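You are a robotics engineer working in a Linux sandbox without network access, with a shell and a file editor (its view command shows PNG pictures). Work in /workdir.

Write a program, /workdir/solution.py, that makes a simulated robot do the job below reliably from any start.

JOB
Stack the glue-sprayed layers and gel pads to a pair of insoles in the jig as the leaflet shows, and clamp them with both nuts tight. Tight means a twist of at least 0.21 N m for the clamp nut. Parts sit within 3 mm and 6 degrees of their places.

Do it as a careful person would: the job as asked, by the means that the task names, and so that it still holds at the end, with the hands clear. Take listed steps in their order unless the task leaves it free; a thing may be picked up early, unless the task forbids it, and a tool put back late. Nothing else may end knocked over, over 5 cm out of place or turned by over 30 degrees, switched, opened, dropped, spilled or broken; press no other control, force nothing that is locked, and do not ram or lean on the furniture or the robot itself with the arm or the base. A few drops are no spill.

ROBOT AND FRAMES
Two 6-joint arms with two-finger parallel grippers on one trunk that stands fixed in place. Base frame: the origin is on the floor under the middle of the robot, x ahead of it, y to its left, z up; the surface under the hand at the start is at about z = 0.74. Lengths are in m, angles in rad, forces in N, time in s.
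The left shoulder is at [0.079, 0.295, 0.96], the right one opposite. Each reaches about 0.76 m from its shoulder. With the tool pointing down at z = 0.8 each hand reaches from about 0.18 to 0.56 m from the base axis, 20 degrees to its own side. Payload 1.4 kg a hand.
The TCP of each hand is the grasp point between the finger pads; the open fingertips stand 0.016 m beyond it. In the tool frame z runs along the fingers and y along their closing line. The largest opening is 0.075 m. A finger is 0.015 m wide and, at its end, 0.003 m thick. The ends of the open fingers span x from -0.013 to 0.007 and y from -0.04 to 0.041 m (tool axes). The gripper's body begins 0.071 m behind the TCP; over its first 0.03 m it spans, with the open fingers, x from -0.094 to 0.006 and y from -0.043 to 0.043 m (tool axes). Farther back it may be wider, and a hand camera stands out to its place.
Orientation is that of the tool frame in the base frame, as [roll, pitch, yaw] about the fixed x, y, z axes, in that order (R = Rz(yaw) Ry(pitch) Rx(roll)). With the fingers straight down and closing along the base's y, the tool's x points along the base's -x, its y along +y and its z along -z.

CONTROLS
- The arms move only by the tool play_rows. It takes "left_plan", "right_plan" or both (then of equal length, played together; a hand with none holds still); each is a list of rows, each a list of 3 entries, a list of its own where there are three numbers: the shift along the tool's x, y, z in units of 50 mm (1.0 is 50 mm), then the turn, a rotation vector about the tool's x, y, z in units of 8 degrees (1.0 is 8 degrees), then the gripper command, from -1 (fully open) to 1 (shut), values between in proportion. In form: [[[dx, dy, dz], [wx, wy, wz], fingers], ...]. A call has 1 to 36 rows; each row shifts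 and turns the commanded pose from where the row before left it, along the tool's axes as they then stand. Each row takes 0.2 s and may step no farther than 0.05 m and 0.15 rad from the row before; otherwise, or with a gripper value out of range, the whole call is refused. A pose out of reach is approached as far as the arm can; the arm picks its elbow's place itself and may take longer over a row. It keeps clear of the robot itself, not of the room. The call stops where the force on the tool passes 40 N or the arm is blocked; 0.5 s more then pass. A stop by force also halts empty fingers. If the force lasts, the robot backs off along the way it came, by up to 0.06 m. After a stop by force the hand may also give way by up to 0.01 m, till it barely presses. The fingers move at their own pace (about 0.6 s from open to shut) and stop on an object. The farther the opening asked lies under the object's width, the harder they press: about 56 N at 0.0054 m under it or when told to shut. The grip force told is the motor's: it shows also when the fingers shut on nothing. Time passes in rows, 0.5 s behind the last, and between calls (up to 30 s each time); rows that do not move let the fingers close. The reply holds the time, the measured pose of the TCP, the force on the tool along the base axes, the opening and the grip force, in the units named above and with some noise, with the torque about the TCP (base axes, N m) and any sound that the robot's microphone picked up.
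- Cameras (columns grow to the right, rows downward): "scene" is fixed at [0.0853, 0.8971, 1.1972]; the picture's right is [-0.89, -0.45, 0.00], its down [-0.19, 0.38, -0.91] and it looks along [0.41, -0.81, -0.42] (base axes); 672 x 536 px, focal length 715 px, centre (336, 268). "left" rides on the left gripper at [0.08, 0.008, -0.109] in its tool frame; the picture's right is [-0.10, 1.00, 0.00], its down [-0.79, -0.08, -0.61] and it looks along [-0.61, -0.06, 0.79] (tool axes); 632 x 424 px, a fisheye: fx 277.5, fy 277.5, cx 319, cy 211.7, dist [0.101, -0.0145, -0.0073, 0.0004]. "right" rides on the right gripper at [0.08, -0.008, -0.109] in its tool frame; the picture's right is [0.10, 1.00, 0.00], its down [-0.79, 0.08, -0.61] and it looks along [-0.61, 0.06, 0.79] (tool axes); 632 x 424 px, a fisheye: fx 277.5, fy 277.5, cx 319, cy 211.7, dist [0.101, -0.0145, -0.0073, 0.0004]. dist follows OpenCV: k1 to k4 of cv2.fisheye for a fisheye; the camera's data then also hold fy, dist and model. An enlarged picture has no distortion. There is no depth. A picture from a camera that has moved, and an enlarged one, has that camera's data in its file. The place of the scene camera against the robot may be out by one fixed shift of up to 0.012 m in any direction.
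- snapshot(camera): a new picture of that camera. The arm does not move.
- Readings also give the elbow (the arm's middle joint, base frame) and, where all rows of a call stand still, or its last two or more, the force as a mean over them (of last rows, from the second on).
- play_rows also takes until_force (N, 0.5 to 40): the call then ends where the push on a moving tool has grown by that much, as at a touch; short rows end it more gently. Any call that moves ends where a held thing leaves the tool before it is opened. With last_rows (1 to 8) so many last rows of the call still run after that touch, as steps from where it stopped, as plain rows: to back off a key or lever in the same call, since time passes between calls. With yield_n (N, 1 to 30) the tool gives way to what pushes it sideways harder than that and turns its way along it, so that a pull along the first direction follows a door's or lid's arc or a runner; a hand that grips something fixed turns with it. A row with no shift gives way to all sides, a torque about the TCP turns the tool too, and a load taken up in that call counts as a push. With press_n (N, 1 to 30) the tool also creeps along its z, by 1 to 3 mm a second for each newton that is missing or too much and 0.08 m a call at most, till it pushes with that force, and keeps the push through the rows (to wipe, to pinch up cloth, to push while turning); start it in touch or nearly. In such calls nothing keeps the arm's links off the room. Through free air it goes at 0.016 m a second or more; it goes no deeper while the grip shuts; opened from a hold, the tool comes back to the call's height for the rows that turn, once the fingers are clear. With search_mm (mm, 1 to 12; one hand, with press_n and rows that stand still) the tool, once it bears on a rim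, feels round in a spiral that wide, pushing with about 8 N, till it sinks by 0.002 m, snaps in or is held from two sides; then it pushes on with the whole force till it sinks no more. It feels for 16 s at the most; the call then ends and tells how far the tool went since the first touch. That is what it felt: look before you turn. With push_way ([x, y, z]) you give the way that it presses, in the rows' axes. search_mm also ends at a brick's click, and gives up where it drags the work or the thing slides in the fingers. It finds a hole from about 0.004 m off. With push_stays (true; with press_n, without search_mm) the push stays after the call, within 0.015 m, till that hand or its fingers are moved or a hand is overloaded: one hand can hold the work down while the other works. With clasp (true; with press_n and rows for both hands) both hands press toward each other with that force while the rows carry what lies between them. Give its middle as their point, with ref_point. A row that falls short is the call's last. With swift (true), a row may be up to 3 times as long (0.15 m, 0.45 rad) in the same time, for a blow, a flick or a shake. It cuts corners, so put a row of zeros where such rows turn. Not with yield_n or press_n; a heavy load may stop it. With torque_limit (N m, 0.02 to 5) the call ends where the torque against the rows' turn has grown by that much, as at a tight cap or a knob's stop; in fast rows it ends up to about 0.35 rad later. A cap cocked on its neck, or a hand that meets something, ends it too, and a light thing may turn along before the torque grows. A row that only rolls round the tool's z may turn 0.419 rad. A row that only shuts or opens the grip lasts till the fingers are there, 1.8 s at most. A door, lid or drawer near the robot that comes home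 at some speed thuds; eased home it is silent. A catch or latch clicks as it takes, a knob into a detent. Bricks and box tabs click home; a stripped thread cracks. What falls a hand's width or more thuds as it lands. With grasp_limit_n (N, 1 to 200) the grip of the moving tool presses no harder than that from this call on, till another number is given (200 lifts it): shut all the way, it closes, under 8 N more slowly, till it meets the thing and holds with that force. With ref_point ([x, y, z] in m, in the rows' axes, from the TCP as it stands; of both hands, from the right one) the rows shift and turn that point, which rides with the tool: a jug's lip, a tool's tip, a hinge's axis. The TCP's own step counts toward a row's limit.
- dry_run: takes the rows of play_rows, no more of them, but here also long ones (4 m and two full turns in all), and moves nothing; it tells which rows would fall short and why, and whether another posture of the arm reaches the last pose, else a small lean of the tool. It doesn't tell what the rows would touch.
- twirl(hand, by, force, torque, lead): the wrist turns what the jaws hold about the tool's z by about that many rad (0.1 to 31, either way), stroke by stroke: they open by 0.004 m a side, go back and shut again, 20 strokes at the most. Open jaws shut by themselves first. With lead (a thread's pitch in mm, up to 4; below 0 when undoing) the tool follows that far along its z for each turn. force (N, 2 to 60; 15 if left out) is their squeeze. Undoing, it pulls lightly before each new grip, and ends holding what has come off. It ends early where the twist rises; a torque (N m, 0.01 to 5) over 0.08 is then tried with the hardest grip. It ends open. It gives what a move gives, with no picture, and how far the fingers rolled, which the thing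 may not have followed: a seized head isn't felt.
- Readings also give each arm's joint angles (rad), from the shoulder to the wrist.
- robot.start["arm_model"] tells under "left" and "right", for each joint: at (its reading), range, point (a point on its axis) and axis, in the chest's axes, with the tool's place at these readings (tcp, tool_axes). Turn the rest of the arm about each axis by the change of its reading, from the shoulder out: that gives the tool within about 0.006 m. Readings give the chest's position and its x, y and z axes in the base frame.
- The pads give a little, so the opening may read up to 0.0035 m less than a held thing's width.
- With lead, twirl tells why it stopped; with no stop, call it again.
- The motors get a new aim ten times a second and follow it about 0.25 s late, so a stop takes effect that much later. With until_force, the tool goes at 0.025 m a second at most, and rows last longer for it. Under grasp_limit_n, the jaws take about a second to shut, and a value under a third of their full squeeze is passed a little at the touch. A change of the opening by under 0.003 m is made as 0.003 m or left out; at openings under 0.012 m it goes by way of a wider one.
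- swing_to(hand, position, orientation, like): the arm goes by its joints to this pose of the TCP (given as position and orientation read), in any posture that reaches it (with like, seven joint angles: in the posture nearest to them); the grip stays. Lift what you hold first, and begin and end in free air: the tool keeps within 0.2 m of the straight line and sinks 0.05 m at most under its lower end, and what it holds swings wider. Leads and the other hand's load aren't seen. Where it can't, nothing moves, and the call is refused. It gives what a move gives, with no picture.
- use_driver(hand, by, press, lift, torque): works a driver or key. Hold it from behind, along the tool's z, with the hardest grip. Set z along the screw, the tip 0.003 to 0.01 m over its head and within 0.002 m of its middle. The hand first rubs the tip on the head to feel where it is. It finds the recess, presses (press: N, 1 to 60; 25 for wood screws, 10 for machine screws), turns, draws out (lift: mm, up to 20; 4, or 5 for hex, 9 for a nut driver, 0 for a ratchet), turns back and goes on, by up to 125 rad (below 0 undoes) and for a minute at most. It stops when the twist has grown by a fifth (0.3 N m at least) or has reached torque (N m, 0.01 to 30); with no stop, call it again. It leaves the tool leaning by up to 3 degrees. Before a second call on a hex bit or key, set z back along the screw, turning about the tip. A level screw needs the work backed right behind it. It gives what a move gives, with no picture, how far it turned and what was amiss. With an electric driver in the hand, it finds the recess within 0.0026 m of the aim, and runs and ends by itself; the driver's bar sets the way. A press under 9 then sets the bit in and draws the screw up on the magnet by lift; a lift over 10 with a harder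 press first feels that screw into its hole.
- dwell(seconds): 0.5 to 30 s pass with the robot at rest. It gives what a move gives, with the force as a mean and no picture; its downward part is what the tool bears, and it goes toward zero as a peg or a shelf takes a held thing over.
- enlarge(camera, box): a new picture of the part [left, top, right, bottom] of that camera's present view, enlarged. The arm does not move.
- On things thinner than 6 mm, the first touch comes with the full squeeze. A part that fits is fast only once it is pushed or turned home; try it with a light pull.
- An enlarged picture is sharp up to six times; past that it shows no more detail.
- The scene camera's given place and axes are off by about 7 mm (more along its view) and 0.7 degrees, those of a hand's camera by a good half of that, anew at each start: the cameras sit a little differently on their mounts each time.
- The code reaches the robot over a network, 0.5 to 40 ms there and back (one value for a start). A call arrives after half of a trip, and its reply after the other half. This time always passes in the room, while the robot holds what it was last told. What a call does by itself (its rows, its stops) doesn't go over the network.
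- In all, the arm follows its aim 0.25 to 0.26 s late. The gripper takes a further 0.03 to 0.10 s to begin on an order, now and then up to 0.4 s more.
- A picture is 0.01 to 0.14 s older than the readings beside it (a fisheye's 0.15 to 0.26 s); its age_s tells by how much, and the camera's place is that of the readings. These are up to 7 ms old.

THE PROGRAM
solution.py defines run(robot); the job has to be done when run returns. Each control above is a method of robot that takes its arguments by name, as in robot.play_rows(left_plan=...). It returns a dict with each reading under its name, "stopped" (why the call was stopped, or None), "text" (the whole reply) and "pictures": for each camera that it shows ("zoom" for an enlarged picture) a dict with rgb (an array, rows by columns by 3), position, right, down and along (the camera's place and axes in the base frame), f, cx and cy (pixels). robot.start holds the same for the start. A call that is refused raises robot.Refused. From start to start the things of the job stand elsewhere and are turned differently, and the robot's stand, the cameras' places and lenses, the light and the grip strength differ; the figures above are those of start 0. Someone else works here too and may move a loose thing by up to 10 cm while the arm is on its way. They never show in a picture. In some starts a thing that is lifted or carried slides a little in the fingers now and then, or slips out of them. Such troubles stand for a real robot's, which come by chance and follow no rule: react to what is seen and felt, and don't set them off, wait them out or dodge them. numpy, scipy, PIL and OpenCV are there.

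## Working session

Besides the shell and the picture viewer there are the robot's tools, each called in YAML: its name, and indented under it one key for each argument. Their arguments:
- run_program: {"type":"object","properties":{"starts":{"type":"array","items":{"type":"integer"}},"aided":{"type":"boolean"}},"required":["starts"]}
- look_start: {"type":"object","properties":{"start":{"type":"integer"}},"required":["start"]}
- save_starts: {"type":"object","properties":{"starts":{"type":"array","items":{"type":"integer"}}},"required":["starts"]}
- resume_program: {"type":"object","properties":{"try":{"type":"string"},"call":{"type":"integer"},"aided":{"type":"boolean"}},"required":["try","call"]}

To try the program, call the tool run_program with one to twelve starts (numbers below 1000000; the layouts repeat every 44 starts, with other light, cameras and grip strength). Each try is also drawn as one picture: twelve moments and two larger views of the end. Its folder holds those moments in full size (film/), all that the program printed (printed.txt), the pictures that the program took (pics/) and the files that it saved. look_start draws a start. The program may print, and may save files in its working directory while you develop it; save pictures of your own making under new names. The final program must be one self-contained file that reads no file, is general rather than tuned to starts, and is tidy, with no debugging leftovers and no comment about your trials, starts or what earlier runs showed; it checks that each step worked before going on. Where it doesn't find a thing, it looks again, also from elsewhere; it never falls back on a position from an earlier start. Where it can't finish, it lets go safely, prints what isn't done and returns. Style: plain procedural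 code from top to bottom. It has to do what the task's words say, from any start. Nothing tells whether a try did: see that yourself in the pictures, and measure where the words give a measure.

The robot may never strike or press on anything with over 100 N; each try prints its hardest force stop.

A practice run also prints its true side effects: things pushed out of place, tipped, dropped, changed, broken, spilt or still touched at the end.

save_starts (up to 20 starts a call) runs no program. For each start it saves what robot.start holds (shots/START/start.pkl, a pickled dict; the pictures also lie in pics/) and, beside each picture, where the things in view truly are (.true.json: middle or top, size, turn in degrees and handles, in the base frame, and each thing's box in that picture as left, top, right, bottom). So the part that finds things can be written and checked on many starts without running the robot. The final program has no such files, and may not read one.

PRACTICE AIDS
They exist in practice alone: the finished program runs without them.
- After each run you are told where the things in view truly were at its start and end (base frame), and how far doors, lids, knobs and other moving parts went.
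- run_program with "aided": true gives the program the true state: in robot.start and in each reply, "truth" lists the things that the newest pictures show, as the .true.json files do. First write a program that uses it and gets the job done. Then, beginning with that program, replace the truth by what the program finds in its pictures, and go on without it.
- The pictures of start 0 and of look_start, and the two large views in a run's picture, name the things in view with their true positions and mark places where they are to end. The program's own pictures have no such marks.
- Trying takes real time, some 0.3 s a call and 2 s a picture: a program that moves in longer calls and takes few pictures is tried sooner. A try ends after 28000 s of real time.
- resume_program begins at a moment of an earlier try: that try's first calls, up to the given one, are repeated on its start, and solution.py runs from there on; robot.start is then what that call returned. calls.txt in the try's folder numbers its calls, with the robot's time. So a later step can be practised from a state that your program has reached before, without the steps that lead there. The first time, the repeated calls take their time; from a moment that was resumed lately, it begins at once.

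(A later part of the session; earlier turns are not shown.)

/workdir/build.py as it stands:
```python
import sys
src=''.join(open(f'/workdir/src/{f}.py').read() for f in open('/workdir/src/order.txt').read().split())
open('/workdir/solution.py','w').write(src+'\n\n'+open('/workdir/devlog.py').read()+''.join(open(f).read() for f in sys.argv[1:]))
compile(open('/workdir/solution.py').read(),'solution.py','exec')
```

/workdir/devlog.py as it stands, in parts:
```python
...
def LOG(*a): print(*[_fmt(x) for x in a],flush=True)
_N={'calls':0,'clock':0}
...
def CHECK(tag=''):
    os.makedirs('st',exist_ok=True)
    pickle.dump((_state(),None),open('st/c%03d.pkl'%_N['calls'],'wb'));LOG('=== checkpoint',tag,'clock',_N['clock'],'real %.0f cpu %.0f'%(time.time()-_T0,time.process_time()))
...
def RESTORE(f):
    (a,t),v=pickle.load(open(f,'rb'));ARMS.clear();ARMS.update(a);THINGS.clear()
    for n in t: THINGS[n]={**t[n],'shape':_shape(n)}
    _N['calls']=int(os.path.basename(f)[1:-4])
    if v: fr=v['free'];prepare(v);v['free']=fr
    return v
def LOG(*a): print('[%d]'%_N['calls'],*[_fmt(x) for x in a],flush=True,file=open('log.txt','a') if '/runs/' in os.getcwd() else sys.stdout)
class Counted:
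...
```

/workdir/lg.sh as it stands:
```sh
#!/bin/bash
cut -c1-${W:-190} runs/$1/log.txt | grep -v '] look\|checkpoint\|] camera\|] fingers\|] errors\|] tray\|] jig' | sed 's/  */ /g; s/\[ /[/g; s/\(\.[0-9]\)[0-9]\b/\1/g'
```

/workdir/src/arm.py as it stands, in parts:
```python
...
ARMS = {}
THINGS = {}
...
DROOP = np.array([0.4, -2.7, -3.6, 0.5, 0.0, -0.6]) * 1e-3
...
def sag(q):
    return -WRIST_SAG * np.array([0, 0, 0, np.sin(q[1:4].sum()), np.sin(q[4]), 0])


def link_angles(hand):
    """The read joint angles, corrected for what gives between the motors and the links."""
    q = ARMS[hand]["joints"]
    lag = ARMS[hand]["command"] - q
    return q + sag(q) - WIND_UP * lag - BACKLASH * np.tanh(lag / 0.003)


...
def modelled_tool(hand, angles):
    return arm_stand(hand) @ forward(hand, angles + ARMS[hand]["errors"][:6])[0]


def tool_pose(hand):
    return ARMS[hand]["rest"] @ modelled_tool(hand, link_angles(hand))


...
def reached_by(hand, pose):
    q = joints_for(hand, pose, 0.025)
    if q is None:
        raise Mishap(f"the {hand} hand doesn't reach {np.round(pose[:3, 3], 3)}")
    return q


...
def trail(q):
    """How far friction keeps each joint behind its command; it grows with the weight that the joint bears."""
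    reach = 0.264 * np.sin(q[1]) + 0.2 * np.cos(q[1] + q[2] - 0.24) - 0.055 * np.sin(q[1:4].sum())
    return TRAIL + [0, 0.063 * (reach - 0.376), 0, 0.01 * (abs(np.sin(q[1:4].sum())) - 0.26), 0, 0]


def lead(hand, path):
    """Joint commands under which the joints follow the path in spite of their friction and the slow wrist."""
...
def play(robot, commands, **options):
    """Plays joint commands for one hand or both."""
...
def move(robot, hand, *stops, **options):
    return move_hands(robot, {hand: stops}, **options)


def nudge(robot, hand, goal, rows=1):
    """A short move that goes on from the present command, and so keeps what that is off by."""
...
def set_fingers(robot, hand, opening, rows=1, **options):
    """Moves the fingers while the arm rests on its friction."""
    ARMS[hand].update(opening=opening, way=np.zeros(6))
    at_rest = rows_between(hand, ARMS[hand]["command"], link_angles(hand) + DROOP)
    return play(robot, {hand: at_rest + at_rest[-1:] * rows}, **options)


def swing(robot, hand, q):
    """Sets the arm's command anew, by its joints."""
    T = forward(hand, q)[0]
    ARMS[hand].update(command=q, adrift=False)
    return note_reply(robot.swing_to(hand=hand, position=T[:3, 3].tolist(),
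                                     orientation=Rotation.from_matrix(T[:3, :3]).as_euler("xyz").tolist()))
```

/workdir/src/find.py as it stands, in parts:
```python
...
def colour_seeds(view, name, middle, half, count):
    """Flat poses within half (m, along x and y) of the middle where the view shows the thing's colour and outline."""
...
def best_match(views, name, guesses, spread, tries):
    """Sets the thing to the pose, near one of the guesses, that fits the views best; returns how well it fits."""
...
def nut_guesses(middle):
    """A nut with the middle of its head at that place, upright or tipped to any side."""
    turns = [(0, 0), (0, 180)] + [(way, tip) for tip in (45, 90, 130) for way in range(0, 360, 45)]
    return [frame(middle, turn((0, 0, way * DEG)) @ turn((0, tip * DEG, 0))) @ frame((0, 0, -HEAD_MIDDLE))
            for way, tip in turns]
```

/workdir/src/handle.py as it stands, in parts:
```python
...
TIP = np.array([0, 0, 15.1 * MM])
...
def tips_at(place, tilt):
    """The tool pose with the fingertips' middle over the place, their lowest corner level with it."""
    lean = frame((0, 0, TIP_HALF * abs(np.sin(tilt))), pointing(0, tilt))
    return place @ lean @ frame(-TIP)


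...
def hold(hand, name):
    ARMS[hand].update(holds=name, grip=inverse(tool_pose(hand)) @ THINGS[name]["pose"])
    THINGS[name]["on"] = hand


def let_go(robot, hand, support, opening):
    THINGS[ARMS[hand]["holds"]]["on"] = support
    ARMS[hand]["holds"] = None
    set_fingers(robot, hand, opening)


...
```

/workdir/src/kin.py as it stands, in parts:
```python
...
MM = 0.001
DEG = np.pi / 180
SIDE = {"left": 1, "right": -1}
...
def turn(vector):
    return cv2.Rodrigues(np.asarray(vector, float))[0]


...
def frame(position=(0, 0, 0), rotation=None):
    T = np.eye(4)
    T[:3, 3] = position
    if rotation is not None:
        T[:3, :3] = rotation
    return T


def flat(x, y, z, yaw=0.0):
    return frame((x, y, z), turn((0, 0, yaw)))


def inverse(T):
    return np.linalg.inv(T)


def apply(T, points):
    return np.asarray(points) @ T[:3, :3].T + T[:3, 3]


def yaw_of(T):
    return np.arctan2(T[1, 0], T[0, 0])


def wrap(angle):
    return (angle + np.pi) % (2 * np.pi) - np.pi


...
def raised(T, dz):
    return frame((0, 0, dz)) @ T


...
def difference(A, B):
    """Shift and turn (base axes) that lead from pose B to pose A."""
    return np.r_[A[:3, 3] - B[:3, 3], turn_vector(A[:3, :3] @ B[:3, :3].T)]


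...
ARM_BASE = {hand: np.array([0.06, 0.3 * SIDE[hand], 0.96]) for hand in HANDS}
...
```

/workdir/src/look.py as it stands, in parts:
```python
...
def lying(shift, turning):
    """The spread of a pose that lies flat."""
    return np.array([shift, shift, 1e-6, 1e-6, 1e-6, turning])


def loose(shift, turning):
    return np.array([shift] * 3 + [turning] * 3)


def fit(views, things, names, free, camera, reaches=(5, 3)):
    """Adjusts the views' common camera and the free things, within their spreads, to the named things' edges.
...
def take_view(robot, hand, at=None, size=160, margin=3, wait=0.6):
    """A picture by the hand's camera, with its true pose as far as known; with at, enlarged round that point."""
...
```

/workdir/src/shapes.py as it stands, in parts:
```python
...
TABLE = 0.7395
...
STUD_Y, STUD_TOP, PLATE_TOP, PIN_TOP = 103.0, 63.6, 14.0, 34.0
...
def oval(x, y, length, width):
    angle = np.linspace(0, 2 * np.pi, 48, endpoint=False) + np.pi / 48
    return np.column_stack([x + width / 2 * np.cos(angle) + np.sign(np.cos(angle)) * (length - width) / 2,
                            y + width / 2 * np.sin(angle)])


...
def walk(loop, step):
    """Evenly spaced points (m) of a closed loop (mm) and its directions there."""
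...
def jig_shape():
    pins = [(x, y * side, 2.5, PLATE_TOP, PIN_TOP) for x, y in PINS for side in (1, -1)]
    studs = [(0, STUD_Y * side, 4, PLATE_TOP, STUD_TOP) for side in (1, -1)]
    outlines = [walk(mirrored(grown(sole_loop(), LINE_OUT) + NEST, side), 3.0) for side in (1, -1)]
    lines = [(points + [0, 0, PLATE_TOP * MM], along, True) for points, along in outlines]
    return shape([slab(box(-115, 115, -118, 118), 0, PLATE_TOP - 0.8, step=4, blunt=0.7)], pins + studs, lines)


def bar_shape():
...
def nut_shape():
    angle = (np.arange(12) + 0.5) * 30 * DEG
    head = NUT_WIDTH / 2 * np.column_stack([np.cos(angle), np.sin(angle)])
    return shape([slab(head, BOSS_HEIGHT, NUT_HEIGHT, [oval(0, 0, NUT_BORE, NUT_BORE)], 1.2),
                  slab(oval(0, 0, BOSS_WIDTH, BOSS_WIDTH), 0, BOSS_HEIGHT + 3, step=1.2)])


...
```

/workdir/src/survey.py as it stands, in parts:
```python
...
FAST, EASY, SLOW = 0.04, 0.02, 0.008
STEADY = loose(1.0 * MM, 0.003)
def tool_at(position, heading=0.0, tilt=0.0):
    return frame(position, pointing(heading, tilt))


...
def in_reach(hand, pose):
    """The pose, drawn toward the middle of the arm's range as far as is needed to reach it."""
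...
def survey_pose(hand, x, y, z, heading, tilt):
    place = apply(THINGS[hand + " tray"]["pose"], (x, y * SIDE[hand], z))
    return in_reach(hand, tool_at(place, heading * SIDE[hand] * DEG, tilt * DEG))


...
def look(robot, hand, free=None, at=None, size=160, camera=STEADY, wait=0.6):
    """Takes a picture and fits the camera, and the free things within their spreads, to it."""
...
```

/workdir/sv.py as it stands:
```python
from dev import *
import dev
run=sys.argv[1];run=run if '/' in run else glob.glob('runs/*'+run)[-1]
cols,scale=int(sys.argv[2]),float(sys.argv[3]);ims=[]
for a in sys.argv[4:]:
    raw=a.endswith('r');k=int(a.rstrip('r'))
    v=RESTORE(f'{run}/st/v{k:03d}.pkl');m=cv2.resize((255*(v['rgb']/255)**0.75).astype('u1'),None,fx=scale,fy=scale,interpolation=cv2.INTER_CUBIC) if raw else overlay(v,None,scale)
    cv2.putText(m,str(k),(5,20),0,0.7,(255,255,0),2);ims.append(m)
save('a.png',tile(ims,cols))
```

View /workdir/pics/a.png

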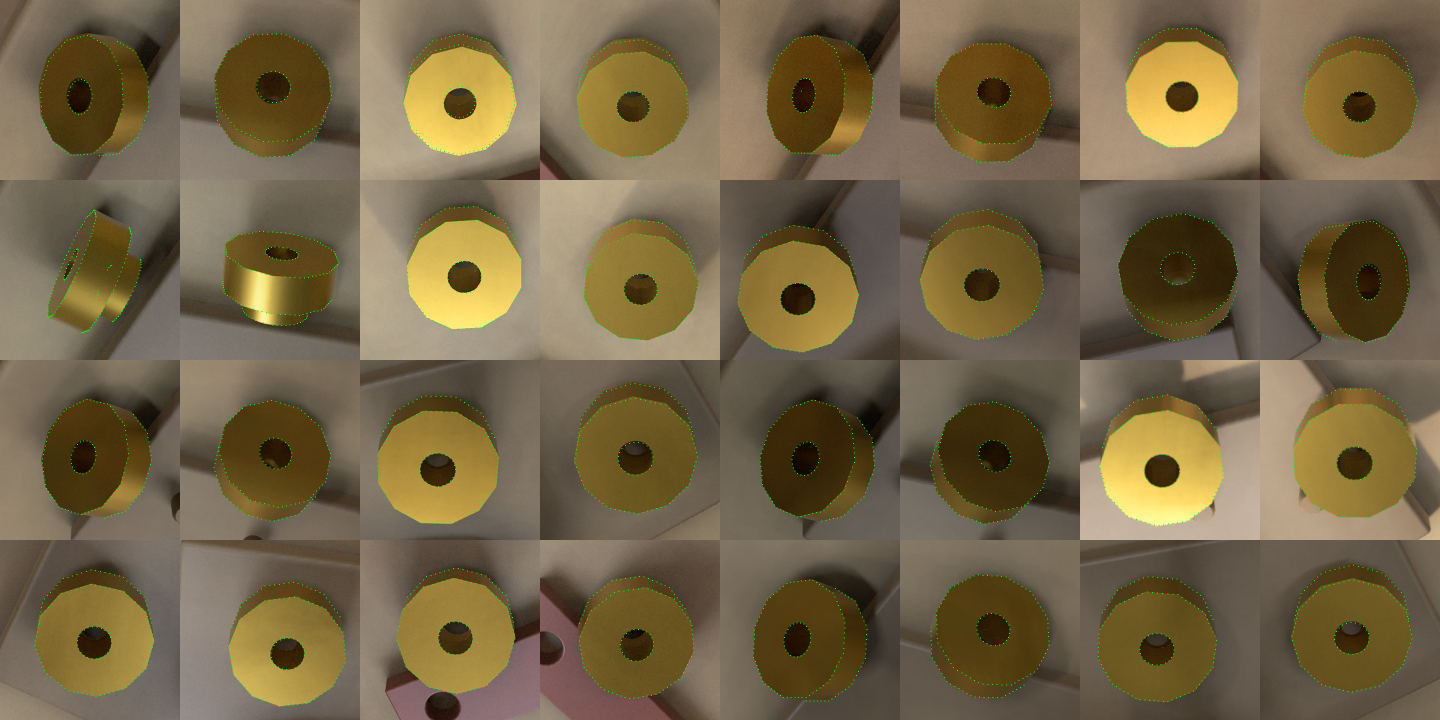

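```bash
cd /workdir && export OMP_NUM_THREADS=1 OPENBLAS_NUM_THREADS=1 && python - <<'E'
s=open('src/shapes.py').read()
s=s.replace('''    lines = [(points + [0, 0, PLATE_TOP * MM], along, True) for points, along in outlines]
''','''    lines = [(points + [0, 0, PLATE_TOP * MM], along, True) for points, along in outlines]
    ends = [walk(oval(0, STUD_Y * side, 6, 6), 1.0) for side in (1, -1)]
    lines += [(points + [0, 0, STUD_TOP * MM], along, False) for points, along in ends]
''')
open('src/shapes.py','w').write(s)
E
cat >> src/handle.py <<'E'


def aloft(hand, pose):
    """The pose, raised to the height at which the hand and its load clear all on the table."""
    return in_reach(hand, raised(pose, max(0, TABLE + 0.084 - apply(pose, TIP)[2])))


def travel(robot, hand, goal):
    """Goes up, across and down to the goal."""
    if ARMS[hand]["adrift"]:
        move(robot, hand, (aloft(hand, tool_pose(hand)), EASY))
        swing(robot, hand, link_angles(hand) + DROOP)
    move(robot, hand, (aloft(hand, tool_pose(hand)), EASY), (aloft(hand, goal), FAST), (goal, EASY))


def miss(hand, goal):
    """How far (mm) the fingertips are from their goal: ahead, along the closing line and upward."""
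    heading = np.arctan2(-goal[0, 1], goal[1, 1])
    return (apply(tool_pose(hand), TIP) - apply(goal, TIP)) @ turn((0, 0, heading)) / MM


def settle(robot, hand, goal, tolerance):
    """Nudges the fingertips until they are within the tolerance (mm) of the goal."""
    for k in range(7):
        if np.all(np.abs(miss(hand, goal)) < np.multiply(tolerance, 1 + 0.1 * k)):
            LOG('settled', k, miss(hand, goal))
            return True
        nudge(robot, hand, goal)
    LOG('unsettled', miss(hand, goal))
    return False
E
cat > exp/n1.py <<'E'
def off(A,B): return difference(A,B)*1000
def rel(A,B): return difference(inverse(B)@A,np.eye(4))*1000
def find_nut(robot,h):
    n=h+' nut';ARMS[h]['opening']=0.06
    move(robot,h,(survey_pose(h,-0.2,-0.08,0.12,-20,0),FAST))
    v=look(robot,h,camera=loose(.002,.008))
    THINGS[n]={'shape':nut_shape(),'on':None}
    sd=colour_seeds(v,n,THINGS['jig']['pose'][:2,3]+[-0.2,0.15*SIDE[h]],(0.07,0.17),2);t=THINGS.pop(n)
    p=sd[0][1][:3,3]+[0,0,.015];vs=[]
    for a in (-35,35):
        move(robot,h,(in_reach(h,tool_at(p+[0,0,0.075],(a-15*SIDE[h])*DEG,0)),FAST))
        look(robot,h,camera=loose(.002,.008),wait=0.4);vs.append(take_view(robot,h,p,110,wait=0))
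    THINGS[n]=t
    sc=best_match(vs,n,nut_guesses(p),[.007,.007,.007,.4,.4,.27],600)
    seen=fit(vs,THINGS,[n],{n:loose(.002,.1)},STEADY/100,(8,5,3,3))[0][n];LOG('nut',sc,seen,t['pose'][:3,3]*1000,t['pose'][:3,2])
def stud(h): return THINGS['jig']['pose']@frame((0,STUD_Y*MM*SIDE[h],STUD_TOP*MM))
def radial(h,T): return np.arctan2(*(T[:3,3]-ARM_BASE[h])[1::-1])
def nutlog(tag,h):
    T=inverse(stud(h))@THINGS[h+' nut']['pose'];LOG(tag,T[:3,3]*1000,T[:2,2]/DEG,'yaw',yaw_of(T)/DEG,'lag',(ARMS[h]['command']-ARMS[h]['joints'])*1000)
def pick_nut(robot,h):
    n=h+' nut';T=THINGS[n]['pose'];a=radial(h,T);a+=wrap(12*(yaw_of(T)-a))/12
    THINGS[n]['pose']=flat(*T[:3,3],a);G=lambda:tips_at(THINGS[n]['pose']@frame((0,0,6.5*MM)),12*DEG)
    ARMS[h]['opening']=0.042
    travel(robot,h,raised(G(),0.02));look(robot,h,{n:lying(.002,.05)},wait=0.3)
    move(robot,h,(G(),SLOW));settle(robot,h,G(),(1,1.5,1))
    r=set_fingers(robot,h,0,grasp_limit_n=25,rows=2);LOG('grip',r[h+'_gripper_width']*1000,r[h+'_grip_force'])
    hold(h,n);ARMS[h]['grip'][1,3]=0
def over_stud(robot,h):
    n=h+' nut';g0=ARMS[h]['grip'].copy()
    S=lambda z:flat(*stud(h)[:3,3]+[0,0,z*MM],radial(h,stud(h))+30*DEG)@inverse(ARMS[h]['grip'])
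    travel(robot,h,S(14));look(robot,h,{n:loose(.001,.02)},wait=0.4);nutlog('wide',h)
    look(robot,h,{n:loose(.001,.02)},at=stud(h)[:3,3]+[0,0,.012],size=150,wait=0,camera=STEADY/2);nutlog('zoom',h);LOG('in hand',off(ARMS[h]['grip'],g0))
    move(robot,h,(S(3),SLOW));settle(robot,h,S(2.5),(.6,.6,1.5));CHECK('over')
    for z in (-1,-4,-7):
        nudge(robot,h,S(z));nutlog('down %d'%z,h)
    look(robot,h,{n:loose(.001,.02)},at=stud(h)[:3,3],size=150,wait=0.3,camera=STEADY/2);nutlog('zoom',h);CHECK('on')
E
cat > exp/r.py <<'E'
def run(robot):
    robot=Counted(robot);RESTORE('/workdir/runs/015_start15/st/c023.pkl')
    h='right';move(robot,'left',(survey_pose('left',-0.15,-0.02,0.12,0,10),FAST))
    find_nut(robot,h);pick_nut(robot,h);over_stud(robot,h)
E
python build.py exp/n1.py exp/r.py
```

```text
(no output)
```

resume_program:
  try: "015_start15"
  call: 23

```text
start 15: the program ran to its end; ended at 70 s after 22 calls; force stops 0; side effects: layup nut1 is still touched; picture: runs/021_start15/film.png
truly, at the start (base frame, m): lay-up jig middle [0.495, 0.01, 0.772], turned -90.0 degrees; left-foot fibre board middle [0.543, 0.223, 0.758], turned -86.0 degrees; left-foot cut-out foam layer middle [0.537, 0.323, 0.759], turned -86.0 degrees; left-foot top cover middle [0.531, 0.423, 0.758], turned -86.0 degrees; left-foot press block middle [0.378, 0.257, 0.756], turned 4.0 degrees; heel gel pad middle [0.401, 0.434, 0.758], turned -86.0 degrees; arch gel pad middle [0.333, 0.439, 0.758], turned -86.0 degrees; ball gel pad middle [0.331, 0.389, 0.758], turned -86.0 degrees; toe gel pad middle [0.401, 0.387, 0.758], turned -86.0 degrees; right-foot fibre board middle [0.521, -0.191, 0.758], turned -90.0 degrees; right-foot cut-out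 foam layer middle [0.521, -0.291, 0.759], turned -90.0 degrees; right-foot top cover middle [0.521, -0.391, 0.758], turned -90.0 degrees; right-foot press block middle [0.359, -0.236, 0.756], turned 180.0 degrees; heel gel pad middle [0.393, -0.41, 0.758], turned -90.0 degrees; arch gel pad middle [0.325, -0.42, 0.758], turned -90.0 degrees; ball gel pad middle [0.32, -0.37, 0.758], turned -90.0 degrees
truly, at the end (base frame, m): lay-up jig middle [0.495, 0.01, 0.772], turned -90.0 degrees; left-foot fibre board middle [0.543, 0.223, 0.758], turned -86.0 degrees; left-foot cut-out foam layer middle [0.537, 0.323, 0.759], turned -86.0 degrees; left-foot top cover middle [0.531, 0.423, 0.758], turned -86.0 degrees; left-foot press block middle [0.378, 0.257, 0.756], turned 4.0 degrees; heel gel pad middle [0.401, 0.434, 0.758], turned -86.0 degrees; arch gel pad middle [0.333, 0.439, 0.758], turned -86.0 degrees; ball gel pad middle [0.331, 0.389, 0.758], turned -86.0 degrees; toe gel pad middle [0.401, 0.387, 0.758], turned -86.0 degrees; right-foot fibre board middle [0.521, -0.191, 0.758], turned -90.0 degrees; right-foot cut-out foam layer middle [0.521, -0.291, 0.759], turned -90.0 degrees; right-foot top cover middle [0.521, -0.391, 0.758], turned -90.0 degrees; right-foot press block middle [0.359, -0.236, 0.756], turned 180.0 degrees; heel gel pad middle [0.393, -0.41, 0.758], turned -90.0 degrees; arch gel pad middle [0.325, -0.42, 0.758], turned -90.0 degrees; ball gel pad middle [0.32, -0.37, 0.758], turned -90.0 degrees
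```

```bash
cd /workdir && export OMP_NUM_THREADS=1 OPENBLAS_NUM_THREADS=1 && ./lg.sh 021_start15; ls runs/021_start15/st; python sv.py 021_start15 3 0.7 $(ls runs/021_start15/st | grep v | tail -2 | tr -dc '0-9\n' | sed 's/^0//') 45r
```

```text
[32] nut 0.8 273/0.7 [300.7 -36.5 741.6] [0.0 0.0 1. ]
[36] settled 1 [0.1 0.4 -0.7]
[37] grip 27.2 18.2
[39] wide [-3.3 -0.3 10.1] [1.3 0.8] yaw 52.6 lag [-6.7 19.7 -14.8 5.3 10.3 7.1]
[40] zoom [-3.1 -0.4 10.5] [1.2 0.5] yaw 48.2 lag [-6.7 19.7 -14.7 5.3 10.3 7.1]
[40] in hand [0.2 0.1 0.2 15.7 8.9 90.4]
[41] settled 0 [-0.0 0.3 -0.5]
[42] down -1 [-0.4 0.7 0.2] [0.0 0.0] yaw 53.5 lag [-7.7 -31.3 13.2 -17.9 14.5 5.5]
[43] down -4 [-0.2 1.9 -0.3] [0.0 -0.4] yaw 52.9 lag [-8.3 19.9 19.9 -26.9 10.2 -7.1]
[44] down -7 [-0.4 1.8 -0.3] [0.1 -0.4] yaw 52.9 lag [-9.0 27.0 33. -45.6 -12.3 16.8]
[45] zoom [1.6 1.7 0.6] [-0.2 -0.3] yaw 50.3 lag [-8.3 25.7 35.6 -46.1 -11.4 15.4]
c041.pkl
c045.pkl
v026.pkl
v028.pkl
v031.pkl
v034.pkl
v039.pkl
v040.pkl
v045.pkl
```

View /workdir/pics/a.png

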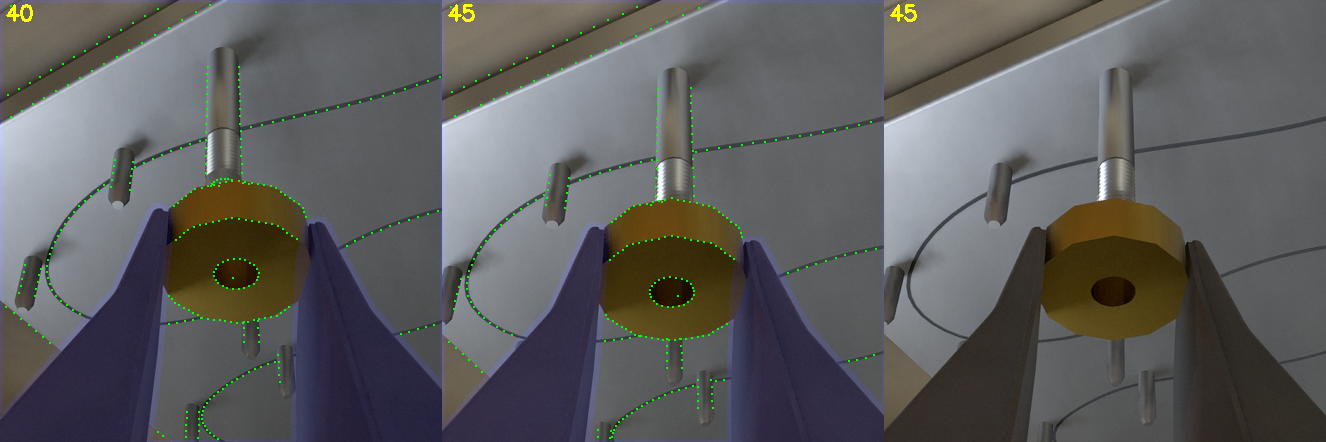

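```bash
cd /workdir && cat > exp/r.py <<'E'
def run(robot):
    robot=Counted(robot);RESTORE('/workdir/runs/021_start15/st/c041.pkl')
    h='right';n='right nut'
    S=lambda z:flat(*stud(h)[:3,3]+[0,0,z*MM],radial(h,stud(h))+30*DEG)@inverse(ARMS[h]['grip'])
    Z=lambda:look(robot,h,{n:loose(.0005,.02)},at=stud(h)[:3,3],size=200,wait=0.3,camera=STEADY/2)
    for k in range(7):
        nudge(robot,h,S(-3));nutlog('down',h)
        T=tool_pose(h);nudge(robot,h,raised(T,-0.003));nutlog('more',h)
        Z();nutlog('ZOOM',h);CHECK()
        move(robot,h,(S(3),SLOW));settle(robot,h,S(2),(.6,.6,1.2))
E
python build.py exp/n1.py exp/r.py
```

```text
(no output)
```

resume_program:
  try: "021_start15"
  call: 41

```text
start 15: the program ran to its end; ended at 110 s after 53 calls; force stops 0; side effects: layup nut1 is still touched; picture: runs/022_start15/film.png
truly, at the start (base frame, m): lay-up jig middle [0.495, 0.01, 0.772], turned -90.0 degrees; left-foot fibre board middle [0.543, 0.223, 0.758], turned -86.0 degrees; left-foot cut-out foam layer middle [0.537, 0.323, 0.759], turned -86.0 degrees; left-foot top cover middle [0.531, 0.423, 0.758], turned -86.0 degrees; left-foot press block middle [0.378, 0.257, 0.756], turned 4.0 degrees; heel gel pad middle [0.401, 0.434, 0.758], turned -86.0 degrees; arch gel pad middle [0.333, 0.439, 0.758], turned -86.0 degrees; ball gel pad middle [0.331, 0.389, 0.758], turned -86.0 degrees; toe gel pad middle [0.401, 0.387, 0.758], turned -86.0 degrees; right-foot fibre board middle [0.521, -0.191, 0.758], turned -90.0 degrees; right-foot cut-out foam layer middle [0.521, -0.291, 0.759], turned -90.0 degrees; right-foot top cover middle [0.521, -0.391, 0.758], turned -90.0 degrees; right-foot press block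 middle [0.359, -0.236, 0.756], turned 180.0 degrees; heel gel pad middle [0.393, -0.41, 0.758], turned -90.0 degrees; arch gel pad middle [0.325, -0.42, 0.758], turned -90.0 degrees; ball gel pad middle [0.32, -0.37, 0.758], turned -90.0 degrees
truly, at the end (base frame, m): lay-up jig middle [0.495, 0.01, 0.772], turned -90.0 degrees; left-foot fibre board middle [0.543, 0.223, 0.758], turned -86.0 degrees; left-foot cut-out foam layer middle [0.537, 0.323, 0.759], turned -86.0 degrees; left-foot top cover middle [0.531, 0.423, 0.758], turned -86.0 degrees; left-foot press block middle [0.378, 0.257, 0.756], turned 4.0 degrees; heel gel pad middle [0.401, 0.434, 0.758], turned -86.0 degrees; arch gel pad middle [0.333, 0.439, 0.758], turned -86.0 degrees; ball gel pad middle [0.331, 0.389, 0.758], turned -86.0 degrees; toe gel pad middle [0.401, 0.387, 0.758], turned -86.0 degrees; right-foot fibre board middle [0.521, -0.191, 0.758], turned -90.0 degrees; right-foot cut-out foam layer middle [0.521, -0.291, 0.759], turned -90.0 degrees; right-foot top cover middle [0.521, -0.391, 0.758], turned -90.0 degrees; right-foot press block middle [0.359, -0.236, 0.756], turned 180.0 degrees; heel gel pad middle [0.393, -0.41, 0.758], turned -90.0 degrees; arch gel pad middle [0.325, -0.42, 0.758], turned -90.0 degrees; ball gel pad middle [0.32, -0.37, 0.758], turned -90.0 degrees
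```

```bash
cd /workdir && ./lg.sh 022_start15
```

```text
[42] down [-0.4 1. -0.0] [0.0 -0.1] yaw 53.5 lag [-7.1 18.6 14.9 -21.0 11.9 6.1]
[43] more [-0.5 0.9 -0.2 ] [0.0 -0.1] yaw 53.5 lag [-7.1 21.5 20.7 -31.4 13.4 6.1]
[44] ZOOM [1.0 1.1 0.5] [-0.1 -0.0] yaw 51.1 lag [-6. 19.0 25.9 -33.7 13.1 4.5]
[52] unsettled [-0.3 -1.7 -0.4]
[53] down [1.6 -0.9 0.7] [-0.2 -0.3] yaw 53.1 lag [5.7 22.9 3.4 -8.7 -7.4 -11.2]
[54] more [1.4 -1.2 0.6] [-0.2 -0.2] yaw 53.1 lag [6.0 25.7 9.7 -20.3 12.6 -11.5]
[55] ZOOM [2.1 -1.3 0.4] [-0.3 -0.1] yaw 52.4 lag [6.6 23.7 14.0 -21.8 13.4 -12.8]
[63] unsettled [0.3 1. -0.9]
[64] down [0.0 2.0 -0.0] [-0.1 -0.3] yaw 53.3 lag [-5.4 9.9 13.6 -14.3 -12.0 -12.4]
[65] more [0.0 2.1 -0.0] [-0.1 -0.3] yaw 53.1 lag [-5.5 12.9 19.9 -24.5 8.4 -9.3]
[66] ZOOM [1. 1.5 0.5 ] [-0.1 -0.2] yaw 52.9 lag [-4.7 11.1 24.3 -26.8 9.0 -9.3]
[67] settled 0 [0.3 -0.4 0.8]
[68] down [-1.1 -0.3 -4.3] [0.2 0.2] yaw 53.2 lag [5.6 13.8 8.3 -12.8 -9.9 -12.5]
[69] more [-0.3 -0.7 -8.6] [-0.1 0.1] yaw 53.1 lag [6.2 16.9 -3.2 -1.4 11.8 -10.6]
[70] ZOOM [-0.2 -0.8 -9.0] [0.0 0.2 ] yaw 53.2 lag [6.8 16.2 -1.1 -2.3 11.8 -12.0]
[72] settled 1 [0.2 0.4 -0.0]
[73] down [-1.2 -0.1 1.3] [-0.1 -0.3] yaw 53.0 lag [0.3 -28.1 -1.4 -11.5 7.4 2.2]
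[74] more [1.2 1.6 0.1] [-0.7 -0.6 ] yaw 53.1 lag [-0.4 21.6 -0.1 -6. 10. 2.1]
[75] ZOOM [2.0 1.5 0.5] [-0.7 -0.6] yaw 53.2 lag [0.5 18.9 5.3 -8.3 10.7 0.6 ]
[79] settled 3 [-0.5 -0.3 -0.0]
[80] down [-0.5 0.6 0.0] [0.0 -0.0] yaw 53.2 lag [3.9 25.5 0.8 -16.7 8.8 1.0]
[81] more [-0.9 0.7 -0.2] [0.1 -0.0] yaw 53.3 lag [3.4 28.1 6.9 -27.9 10.5 1.2]
[82] ZOOM [0.4 -0.3 0.0] [-0.0 0.0] yaw 53.2 lag [4.4 26.7 10.7 -29.8 11.0 -0.5]
[88] settled 5 [0.4 -0.7 1.6]
[89] down [-0.2 0.2 -0.3] [0.2 0.0] yaw 53.1 lag [3.4 22.1 17.6 -29.3 13.1 3.2]
[90] more [-1.1 -0.0 -6.6] [0.1 -0.0] yaw 53.2 lag [3.8 24.7 -0.6 -15.3 12.6 2.9]
[91] ZOOM [-0.4 -0.0 -6.7] [0.1 -0.0] yaw 53.3 lag [4.0 22.2 4.1 -16.7 13.0 1.8]
[94] settled 2 [0.5 -0.1 1.3]
```

```bash
cd /workdir && cat >> exp/n1.py <<'E'
def stroke(robot,h,angle,dz,step=0.14,**opt):
    T=tool_pose(h);c=frame(stud(h)[:3,3]);k=int(abs(angle)/step)+1
    path=[link_angles(h)]+[reached_by(h,c@flat(0,0,dz*s,angle*s)@inverse(c)@T) for s in np.arange(1,k+1)/k]
    return play(robot,{h:lead(h,path)},**opt)
E
cat > exp/r.py <<'E'
def run(robot):
    robot=Counted(robot);RESTORE('/workdir/runs/022_start15/st/c070.pkl')
    h='right';n='right nut'
    Z=lambda:look(robot,h,{n:loose(.0005,.02)},at=stud(h)[:3,3],size=200,wait=0.3,camera=STEADY/2)
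    for k in range(3):
        T=tool_pose(h);nudge(robot,h,raised(T,-0.003));nutlog('more',h)
    Z();nutlog('ZOOM',h);CHECK()
    for k in range(4):
        r=stroke(robot,h,-30*DEG,-0.001);nutlog('turn',h);LOG(r[h+'_moment'],r[h+'_force'])
    Z();nutlog('ZOOM',h);CHECK()
    for k in range(3):
        T=tool_pose(h);nudge(robot,h,raised(T,0.002));nutlog('up',h)
    Z();nutlog('ZOOM',h)
E
python build.py exp/n1.py exp/r.py
```

```text
(no output)
```

resume_program:
  try: "022_start15"
  call: 70

```text
start 15: the program ran to its end; ended at 103 s after 13 calls; force stops 0; side effects: layup nut1 is still touched; picture: runs/023_start15/film.png
truly, at the start (base frame, m): lay-up jig middle [0.495, 0.01, 0.772], turned -90.0 degrees; left-foot fibre board middle [0.543, 0.223, 0.758], turned -86.0 degrees; left-foot cut-out foam layer middle [0.537, 0.323, 0.759], turned -86.0 degrees; left-foot top cover middle [0.531, 0.423, 0.758], turned -86.0 degrees; left-foot press block middle [0.378, 0.257, 0.756], turned 4.0 degrees; heel gel pad middle [0.401, 0.434, 0.758], turned -86.0 degrees; arch gel pad middle [0.333, 0.439, 0.758], turned -86.0 degrees; ball gel pad middle [0.331, 0.389, 0.758], turned -86.0 degrees; toe gel pad middle [0.401, 0.387, 0.758], turned -86.0 degrees; right-foot fibre board middle [0.521, -0.191, 0.758], turned -90.0 degrees; right-foot cut-out foam layer middle [0.521, -0.291, 0.759], turned -90.0 degrees; right-foot top cover middle [0.521, -0.391, 0.758], turned -90.0 degrees; right-foot press block middle [0.359, -0.236, 0.756], turned 180.0 degrees; heel gel pad middle [0.393, -0.41, 0.758], turned -90.0 degrees; arch gel pad middle [0.325, -0.42, 0.758], turned -90.0 degrees; ball gel pad middle [0.32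, -0.37, 0.758], turned -90.0 degrees
truly, at the end (base frame, m): lay-up jig middle [0.495, 0.01, 0.772], turned -90.0 degrees; left-foot fibre board middle [0.543, 0.223, 0.758], turned -86.0 degrees; left-foot cut-out foam layer middle [0.537, 0.323, 0.759], turned -86.0 degrees; left-foot top cover middle [0.531, 0.423, 0.758], turned -86.0 degrees; left-foot press block middle [0.378, 0.257, 0.756], turned 4.0 degrees; heel gel pad middle [0.401, 0.434, 0.758], turned -86.0 degrees; arch gel pad middle [0.333, 0.439, 0.758], turned -86.0 degrees; ball gel pad middle [0.331, 0.389, 0.758], turned -86.0 degrees; toe gel pad middle [0.401, 0.387, 0.758], turned -86.0 degrees; right-foot fibre board middle [0.521, -0.191, 0.758], turned -90.0 degrees; right-foot cut-out foam layer middle [0.521, -0.291, 0.759], turned -90.0 degrees; right-foot top cover middle [0.521, -0.391, 0.758], turned -90.0 degrees; right-foot press block middle [0.359, -0.236, 0.756], turned 180.0 degrees; heel gel pad middle [0.393, -0.41, 0.758], turned -90.0 degrees; arch gel pad middle [0.325, -0.42, 0.758], turned -90.0 degrees; ball gel pad middle [0.32, -0.37, 0.758], turned -90.0 degrees
```

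```bash
cd /workdir && ./lg.sh 023_start15; python sv.py 023_start15 3 0.7 74r 79r 83r
```

```text
[71] more [-1.0 -0.6 -9.5] [0.1 0.2 ] yaw 53.1 lag [6.3 19.3 2.9 -12.8 12.6 -10.7]
[72] more [-1.1 -0.7 -9.6] [0.1 0.2] yaw 53.1 lag [6.3 22.8 8.0 -22.9 14.2 -10.7]
[73] more [-1.2 -0.8 -9.6] [0.1 0.2] yaw 53.1 lag [6.4 26.1 13.7 -34.0 15.8 -10.8]
[74] ZOOM [-0.2 -0.8 -8.9] [0.0 0.2] yaw 53.1 lag [6.3 25.2 16.5 -35.2 16.7 -10.7]
[75] turn [-0.6 -0.5 -9.4] [0.2 0.2 ] yaw 23.3 lag [-4.5 -30.6 12.9 -14.8 -10.7 -13.3]
[75] [0.0, 0.0, 0.0] [7.9, 4.0, 0.2]
[76] turn [-0.2 0.0 -9.1] [-0.0 -0.0] yaw -6.2 lag [-4.5 29.6 -21.1 16.9 -10.1 -16.1]
[76] [0.0, 0.0, 0.0] [-4.7, -2.6, 1.5]
[77] turn [-0. 0.2 -9.3] [-0.1 -0.0] yaw -36.0 lag [-4.4 25.9 -15.6 10.8 -10.7 -14.4]
[77] [0.0, -0.0, 0.0] [-7.3, -2.8, 0.8]
[78] turn [0.2 0.5 -9.4] [-0.6 -0.1] yaw -65.8 lag [-5.2 34.2 -31.1 22.1 -8.9 -12.4]
[78] [0.0, -0.0, 0.0] [-7.5, -4.3, 0.0]
[79] ZOOM [-0.3 0.2 -9.1] [0.1 0. ] yaw -65.4 lag [-6.7 30.2 -23.2 12.6 -10.2 -8.1]
[80] up [0.4 -1.0 -9.2] [0. 0.0] yaw -65.8 lag [-4.4 -18.1 -29.4 19.7 -11.2 -4.9]
[81] up [0.8 -1.1 -9.1] [-0.0 -0.0] yaw -65.8 lag [-4.0 -19.7 -34.0 26.8 -14.0 -5.2]
[82] up [0.8 -1.1 -9.1] [-0.0 -0.0] yaw -65.8 lag [-3.9 -21.9 -37.8 31.9 -16.5 -5.1]
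[83] ZOOM [-0.3 0.2 -9.1] [0.0 -0.0] yaw -65.5 lag [-5.9 -21.9 -37.2 30.9 -17.6 -4.3]
```

View /workdir/pics/a.png

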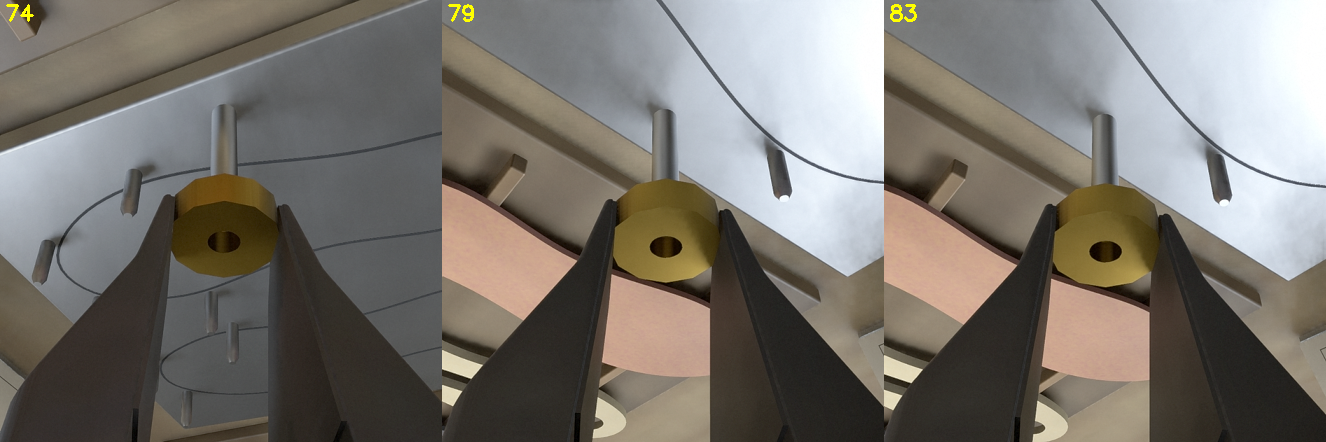

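```bash
cd /workdir && cat >> exp/n1.py <<'E'
def arc(robot,h,a0,a1,z,step=0.14,**opt):
    k=int(abs(a1-a0)/step)+1;c=stud(h)[:3,3]
    path=[link_angles(h)]+[reached_by(h,tips_at(flat(c[0],c[1],z,a),12*DEG)) for a in np.linspace(a0,a1,k+1)[1:]]
    return play(robot,{h:lead(h,path)},**opt)
E
cat > exp/r.py <<'E'
def run(robot):
    robot=Counted(robot);RESTORE('/workdir/runs/023_start15/st/c079.pkl')
    h='right';n='right nut'
    Z=lambda:look(robot,h,{n:np.array([1e-4,1e-4,.001,1e-6,1e-6,.1])},at=stud(h)[:3,3],size=200,wait=0.3,camera=STEADY/2)
    a1=yaw_of(THINGS[n]['pose']);a0=a1+np.pi;c=stud(h)[:3,3]
    let_go(robot,h,'jig',0.045);THINGS[n]['pose']=flat(c[0],c[1],THINGS[n]['pose'][2,3],a1)
    for k in range(16):
        z=THINGS[n]['pose'][2,3]+6*MM
        arc(robot,h,a1,a0,z)
        if k%2==0 or k>9: Z();nutlog('ZOOM %d'%k,h);CHECK()
        r=set_fingers(robot,h,0,grasp_limit_n=15)
        try: r=arc(robot,h,a0,a1,z,torque_limit=0.15)
        except Mishap as e: nutlog('STOP',h);break
        LOG('stroke',k,_N['clock'],r[h+'_gripper_width']*1000,np.array(r[h+'_moment'])*1000,(ARMS[h]['command']-ARMS[h]['joints'])*1000)
        set_fingers(robot,h,0.045);THINGS[n]['pose'][2,3]-=0.0006
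    Z();nutlog('ZOOM',h);CHECK()
E
python build.py exp/n1.py exp/r.py
```

```text
(no output)
```

resume_program:
  try: "023_start15"
  call: 79

```text
start 15: the program ran to its end; ended at 293 s after 56 calls; force stops 0; side effects: layup nut1 is still touched; picture: runs/024_start15/film.png
truly, at the start (base frame, m): lay-up jig middle [0.495, 0.01, 0.772], turned -90.0 degrees; left-foot fibre board middle [0.543, 0.223, 0.758], turned -86.0 degrees; left-foot cut-out foam layer middle [0.537, 0.323, 0.759], turned -86.0 degrees; left-foot top cover middle [0.531, 0.423, 0.758], turned -86.0 degrees; left-foot press block middle [0.378, 0.257, 0.756], turned 4.0 degrees; heel gel pad middle [0.401, 0.434, 0.758], turned -86.0 degrees; arch gel pad middle [0.333, 0.439, 0.758], turned -86.0 degrees; ball gel pad middle [0.331, 0.389, 0.758], turned -86.0 degrees; toe gel pad middle [0.401, 0.387, 0.758], turned -86.0 degrees; right-foot fibre board middle [0.521, -0.191, 0.758], turned -90.0 degrees; right-foot cut-out foam layer middle [0.521, -0.291, 0.759], turned -90.0 degrees; right-foot top cover middle [0.521, -0.391, 0.758], turned -90.0 degrees; right-foot press block middle [0.359, -0.236, 0.756], turned 180.0 degrees; heel gel pad middle [0.393, -0.41, 0.758], turned -90.0 degrees; arch gel pad middle [0.325, -0.42, 0.758], turned -90.0 degrees; ball gel pad middle [0.32, -0.37, 0.758], turned -90.0 degrees
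truly, at the end (base frame, m): lay-up jig middle [0.495, 0.01, 0.772], turned -90.0 degrees; left-foot fibre board middle [0.543, 0.223, 0.758], turned -86.0 degrees; left-foot cut-out foam layer middle [0.537, 0.323, 0.759], turned -86.0 degrees; left-foot top cover middle [0.531, 0.423, 0.758], turned -86.0 degrees; left-foot press block middle [0.378, 0.257, 0.756], turned 4.0 degrees; heel gel pad middle [0.401, 0.434, 0.758], turned -86.0 degrees; arch gel pad middle [0.333, 0.439, 0.758], turned -86.0 degrees; ball gel pad middle [0.331, 0.389, 0.758], turned -86.0 degrees; toe gel pad middle [0.401, 0.387, 0.758], turned -86.0 degrees; right-foot fibre board middle [0.521, -0.191, 0.758], turned -90.0 degrees; right-foot cut-out foam layer middle [0.521, -0.291, 0.759], turned -90.0 degrees; right-foot top cover middle [0.521, -0.391, 0.758], turned -90.0 degrees; right-foot press block middle [0.359, -0.236, 0.756], turned 180.0 degrees; heel gel pad middle [0.393, -0.41, 0.758], turned -90.0 degrees; arch gel pad middle [0.325, -0.42, 0.758], turned -90.0 degrees; ball gel pad middle [0.32, -0.37, 0.758], turned -90.0 degrees
```

```bash
cd /workdir && W=400 ./lg.sh 024_start15
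```

```text
[82] ZOOM 0 [-0.0 -0.2 -9.9] [-0. 0.] yaw -65.7 lag [5.6 21.7 -11.3 14.2 11.4 8.0]
[84] stroke 0 117.1 28.0 [90. -40. 70.] [-4.3 23.3 -17.7 7.4 -3.9 -11.8]
[88] stroke 1 131.2 27.5 [-40. 30. 100.] [-4.3 26.6 -24.8 14.3 -13.9 -17.2]
[91] ZOOM 2 [-0.0 -0.3 -11.1 ] [-0. 0.] yaw -72.1 lag [9.7 19.5 -10.2 15.8 12.6 5.7 ]
[93] stroke 2 146.3 27.5 [90. -240. 60.] [-6.0 19.4 -15.4 7.2 -18.9 -14.7 ]
[97] stroke 3 161.9 27.5 [30. -120. 30.] [-6.3 28.6 -32.9 20.4 -19.2 -2.2]
[100] ZOOM 4 [-0.0 -0.4 -12.3] [-0. 0.] yaw -73.1 lag [9.7 24.8 -21.4 19.0 11.4 8.0]
[102] stroke 4 177.8 27.5 [20. -40. 50.] [-5.4 27.3 -27.9 17.6 -20.6 -12.8]
[106] stroke 5 192.9 27.5 [50. -70. 90.] [-6.2 29.1 -40.9 30.0 -22.4 -12.6]
[109] ZOOM 6 [0. -0.4 -13.4] [-0. 0.] yaw -72.4 lag [10.4 23.4 -18.7 17.9 11.7 5.6]
[111] stroke 6 208.9 27.5 [130. -210. 90.] [-5.7 24.7 -31.1 20.2 -20.3 -8.7]
[115] stroke 7 226.4 27.5 [30. -40. 30.] [-5.2 32.3 -43.9 30.1 -22.4 -1.5]
[118] ZOOM 8 [0.1 -0.5 -14.5] [-0. 0.] yaw -73.2 lag [11.0 31.3 -34.6 26.8 13.0 9.8]
[120] stroke 8 242.1 27.5 [110. -220. 90.] [-5.1 29.3 -34.7 22.8 -19.7 -10.1 ]
[124] stroke 9 259.0 27.5 [30. -190. 10.] [-7.1 16.0 -36.8 28.4 -24.1 9.0]
[127] ZOOM 10 [0.2 -0.5 -15.7] [-0. 0.] yaw -73.7 lag [14.6 34.9 -40.5 29.6 13.6 3.1]
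[129] stroke 10 276.6 27.5 [40. -140. 60.] [-7.7 26.5 -44.6 34.2 -26.7 -6.4]
[132] ZOOM 11 [0.2 -0.6 -16.2] [0. 0.] yaw -72.8 lag [11.8 33.4 -40.3 34.2 15.0 13.2]
[134] SAID ['stopped in row 20 (right hand): the torque grew by the amount asked; the commanded pose is now the measured one']
[134] STOP [0.2 -0.6 -16.2] [0. 0.] yaw -72.8 lag [0. 0. 0. 0. 0. 0.]
[135] ZOOM [0.1 -0.4 -16.7] [-0. 0.] yaw -67.0 lag [0.0 -0.7 1.9 -1.8 -3.4 -18.5]
```

```bash
cd /workdir && export OMP_NUM_THREADS=1 OPENBLAS_NUM_THREADS=1 && python - <<'E'
from dev import *
exec(open('exp/n1.py').read())
for f in sorted(glob.glob('runs/024_start15/st/c*.pkl')):
    RESTORE(f);h='right';a=ARMS[h]
    c=a['rest']@modelled_tool(h,a['command']+sag(a['command'])-DROOP-a['way']*trail(a['joints']))
    print(f[-7:],(apply(tool_pose(h),TIP)-stud(h)[:3,3])*1000,(apply(c,TIP)-stud(h)[:3,3])*1000,a['way'],off(tool_pose(h),modelled_tool(h,link_angles(h))))
E
sed -n 78,92p runs/024_start15/calls.txt | cut -c1-200; python sv.py 024_start15 3 0.6 82r 109r 135r
```

```text
082.pkl [ 0.206  1.056 -2.566] [-1.93   0.545 -2.36 ] [ 1.  1. -1.  1.  1.  1.] [-0.894 -1.579 -0.897 -1.27   3.333  0.197]
091.pkl [ 3.643 -1.426 -5.106] [-0.151  0.088 -4.1  ] [ 1.  1. -1.  1.  1.  1.] [-0.943 -1.523 -1.033 -1.335  2.675  0.104]
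100.pkl [ 2.216 -2.068 -6.082] [ 0.117  0.01  -4.893] [ 1.  1. -1.  1.  1.  1.] [-0.939 -1.549 -0.76  -1.339  2.432  0.209]
109.pkl [ 3.085 -2.704 -7.633] [ 0.428 -0.363 -6.397] [ 1.  1. -1.  1.  1.  1.] [-0.751 -1.831 -0.771 -1.618  2.496  0.029]
118.pkl [ 1.564 -3.164 -8.859] [-0.237  0.271 -7.58 ] [ 1.  1. -1.  1.  1.  1.] [-0.976 -1.693 -0.811 -2.576  3.638  0.122]
127.pkl [ 2.527 -5.009 -9.477] [-0.097  0.333 -8.538] [ 1.  1. -1.  1.  1.  1.] [-1.092 -1.46  -0.686 -3.467  4.32   0.007]
132.pkl [  2.993  -4.371 -11.   ] [ 0.399 -0.392 -9.417] [ 1.  1. -1.  1.  1.  1.] [-1.001 -1.72  -0.871 -3.725  4.074  0.323]
135.pkl [-12.441  -3.351 -15.399] [-12.97    2.511  -7.783] [-1.  1. -1.  1. -1. -1.] [-0.37  -0.31  -0.76   0.041  5.943 -0.369]
78 100.4 s play_rows
79 100.7 s enlarge
80 101.8 s play_rows
81 107.7 s play_rows
82 108.0 s enlarge
83 109.6 s play_rows
84 117.1 s play_rows
85 118.0 s play_rows
86 124.2 s play_rows
87 125.1 s play_rows
88 131.2 s play_rows
89 132.2 s play_rows
90 138.1 s play_rows
91 138.4 s enlarge
92 139.4 s play_rows
```

View /workdir/pics/a.png

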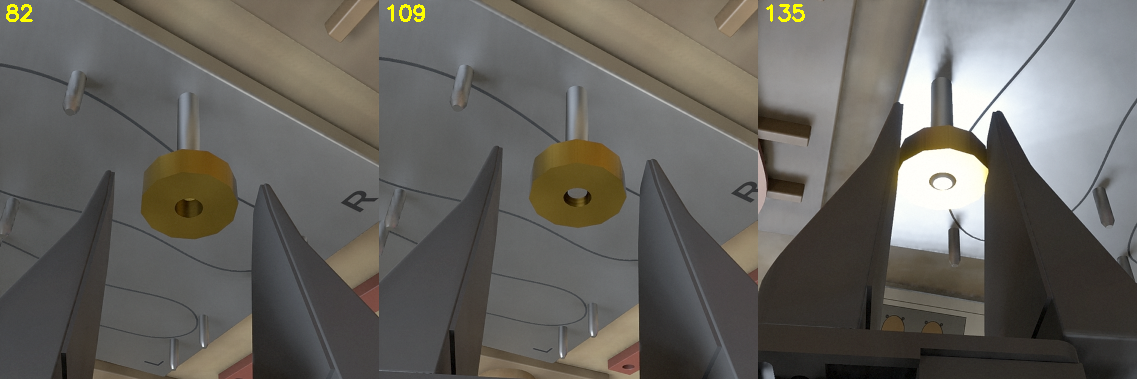

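```bash
cd /workdir && cat > exp/r.py <<'E'
def run(robot):
    robot=Counted(robot);RESTORE('/workdir/runs/024_start15/st/c132.pkl')
    h='right';n='right nut';a=ARMS[h]
    Z=lambda:look(robot,h,{n:np.array([1e-4,1e-4,.001,1e-6,1e-6,.1]),'jig':lying(.002,.02)},at=stud(h)[:3,3],size=200,wait=0.3,camera=STEADY/2)
    a0=114.3*DEG;z=THINGS[n]['pose'][2,3]+6*MM;c=stud(h)[:3,3]
    G=lambda a,dz=0:tips_at(flat(c[0],c[1],z+dz,a),12*DEG)
    swing(robot,h,link_angles(h)+DROOP);LOG('swung',_N['clock'],miss(h,G(a0)))
    move(robot,h,(G(a0,.03),EASY))
    for opt in ({},{'torque_limit':1.0}):
        for k in range(4):
            arc(robot,h,a0,a0-np.pi,z+.03,**opt);m1=miss(h,G(a0-np.pi,.03));arc(robot,h,a0-np.pi,a0,z+.03);LOG('air',opt,m1,miss(h,G(a0,.03)))
    swing(robot,h,link_angles(h)+DROOP)
    move(robot,h,(G(a0),SLOW));settle(robot,h,G(a0),(1,1,1));CHECK()
    r=set_fingers(robot,h,0,grasp_limit_n=200);LOG(r[h+'_grip_force'],a['width']*1000)
    r=arc(robot,h,a0,a0-120*DEG,z)
    for k in range(22):
        b=a0-120*DEG-0.035*k
        r=play(robot,{h:[a['command']+reached_by(h,G(b-0.035))-reached_by(h,G(b))]})
        T=tool_pose(h);LOG('t',int(np.arctan2(-T[0,1],T[1,1])*1000),int(r[h+'_moment'][2]*1000),((a['command']-a['joints'])*1000).astype(int),miss(h,G(b)))
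        if (a['command']-a['joints'])[5]<-0.16: break
    Z();nutlog('ZOOM',h);CHECK()
E
python build.py exp/n1.py exp/r.py
```

```text
(no output)
```

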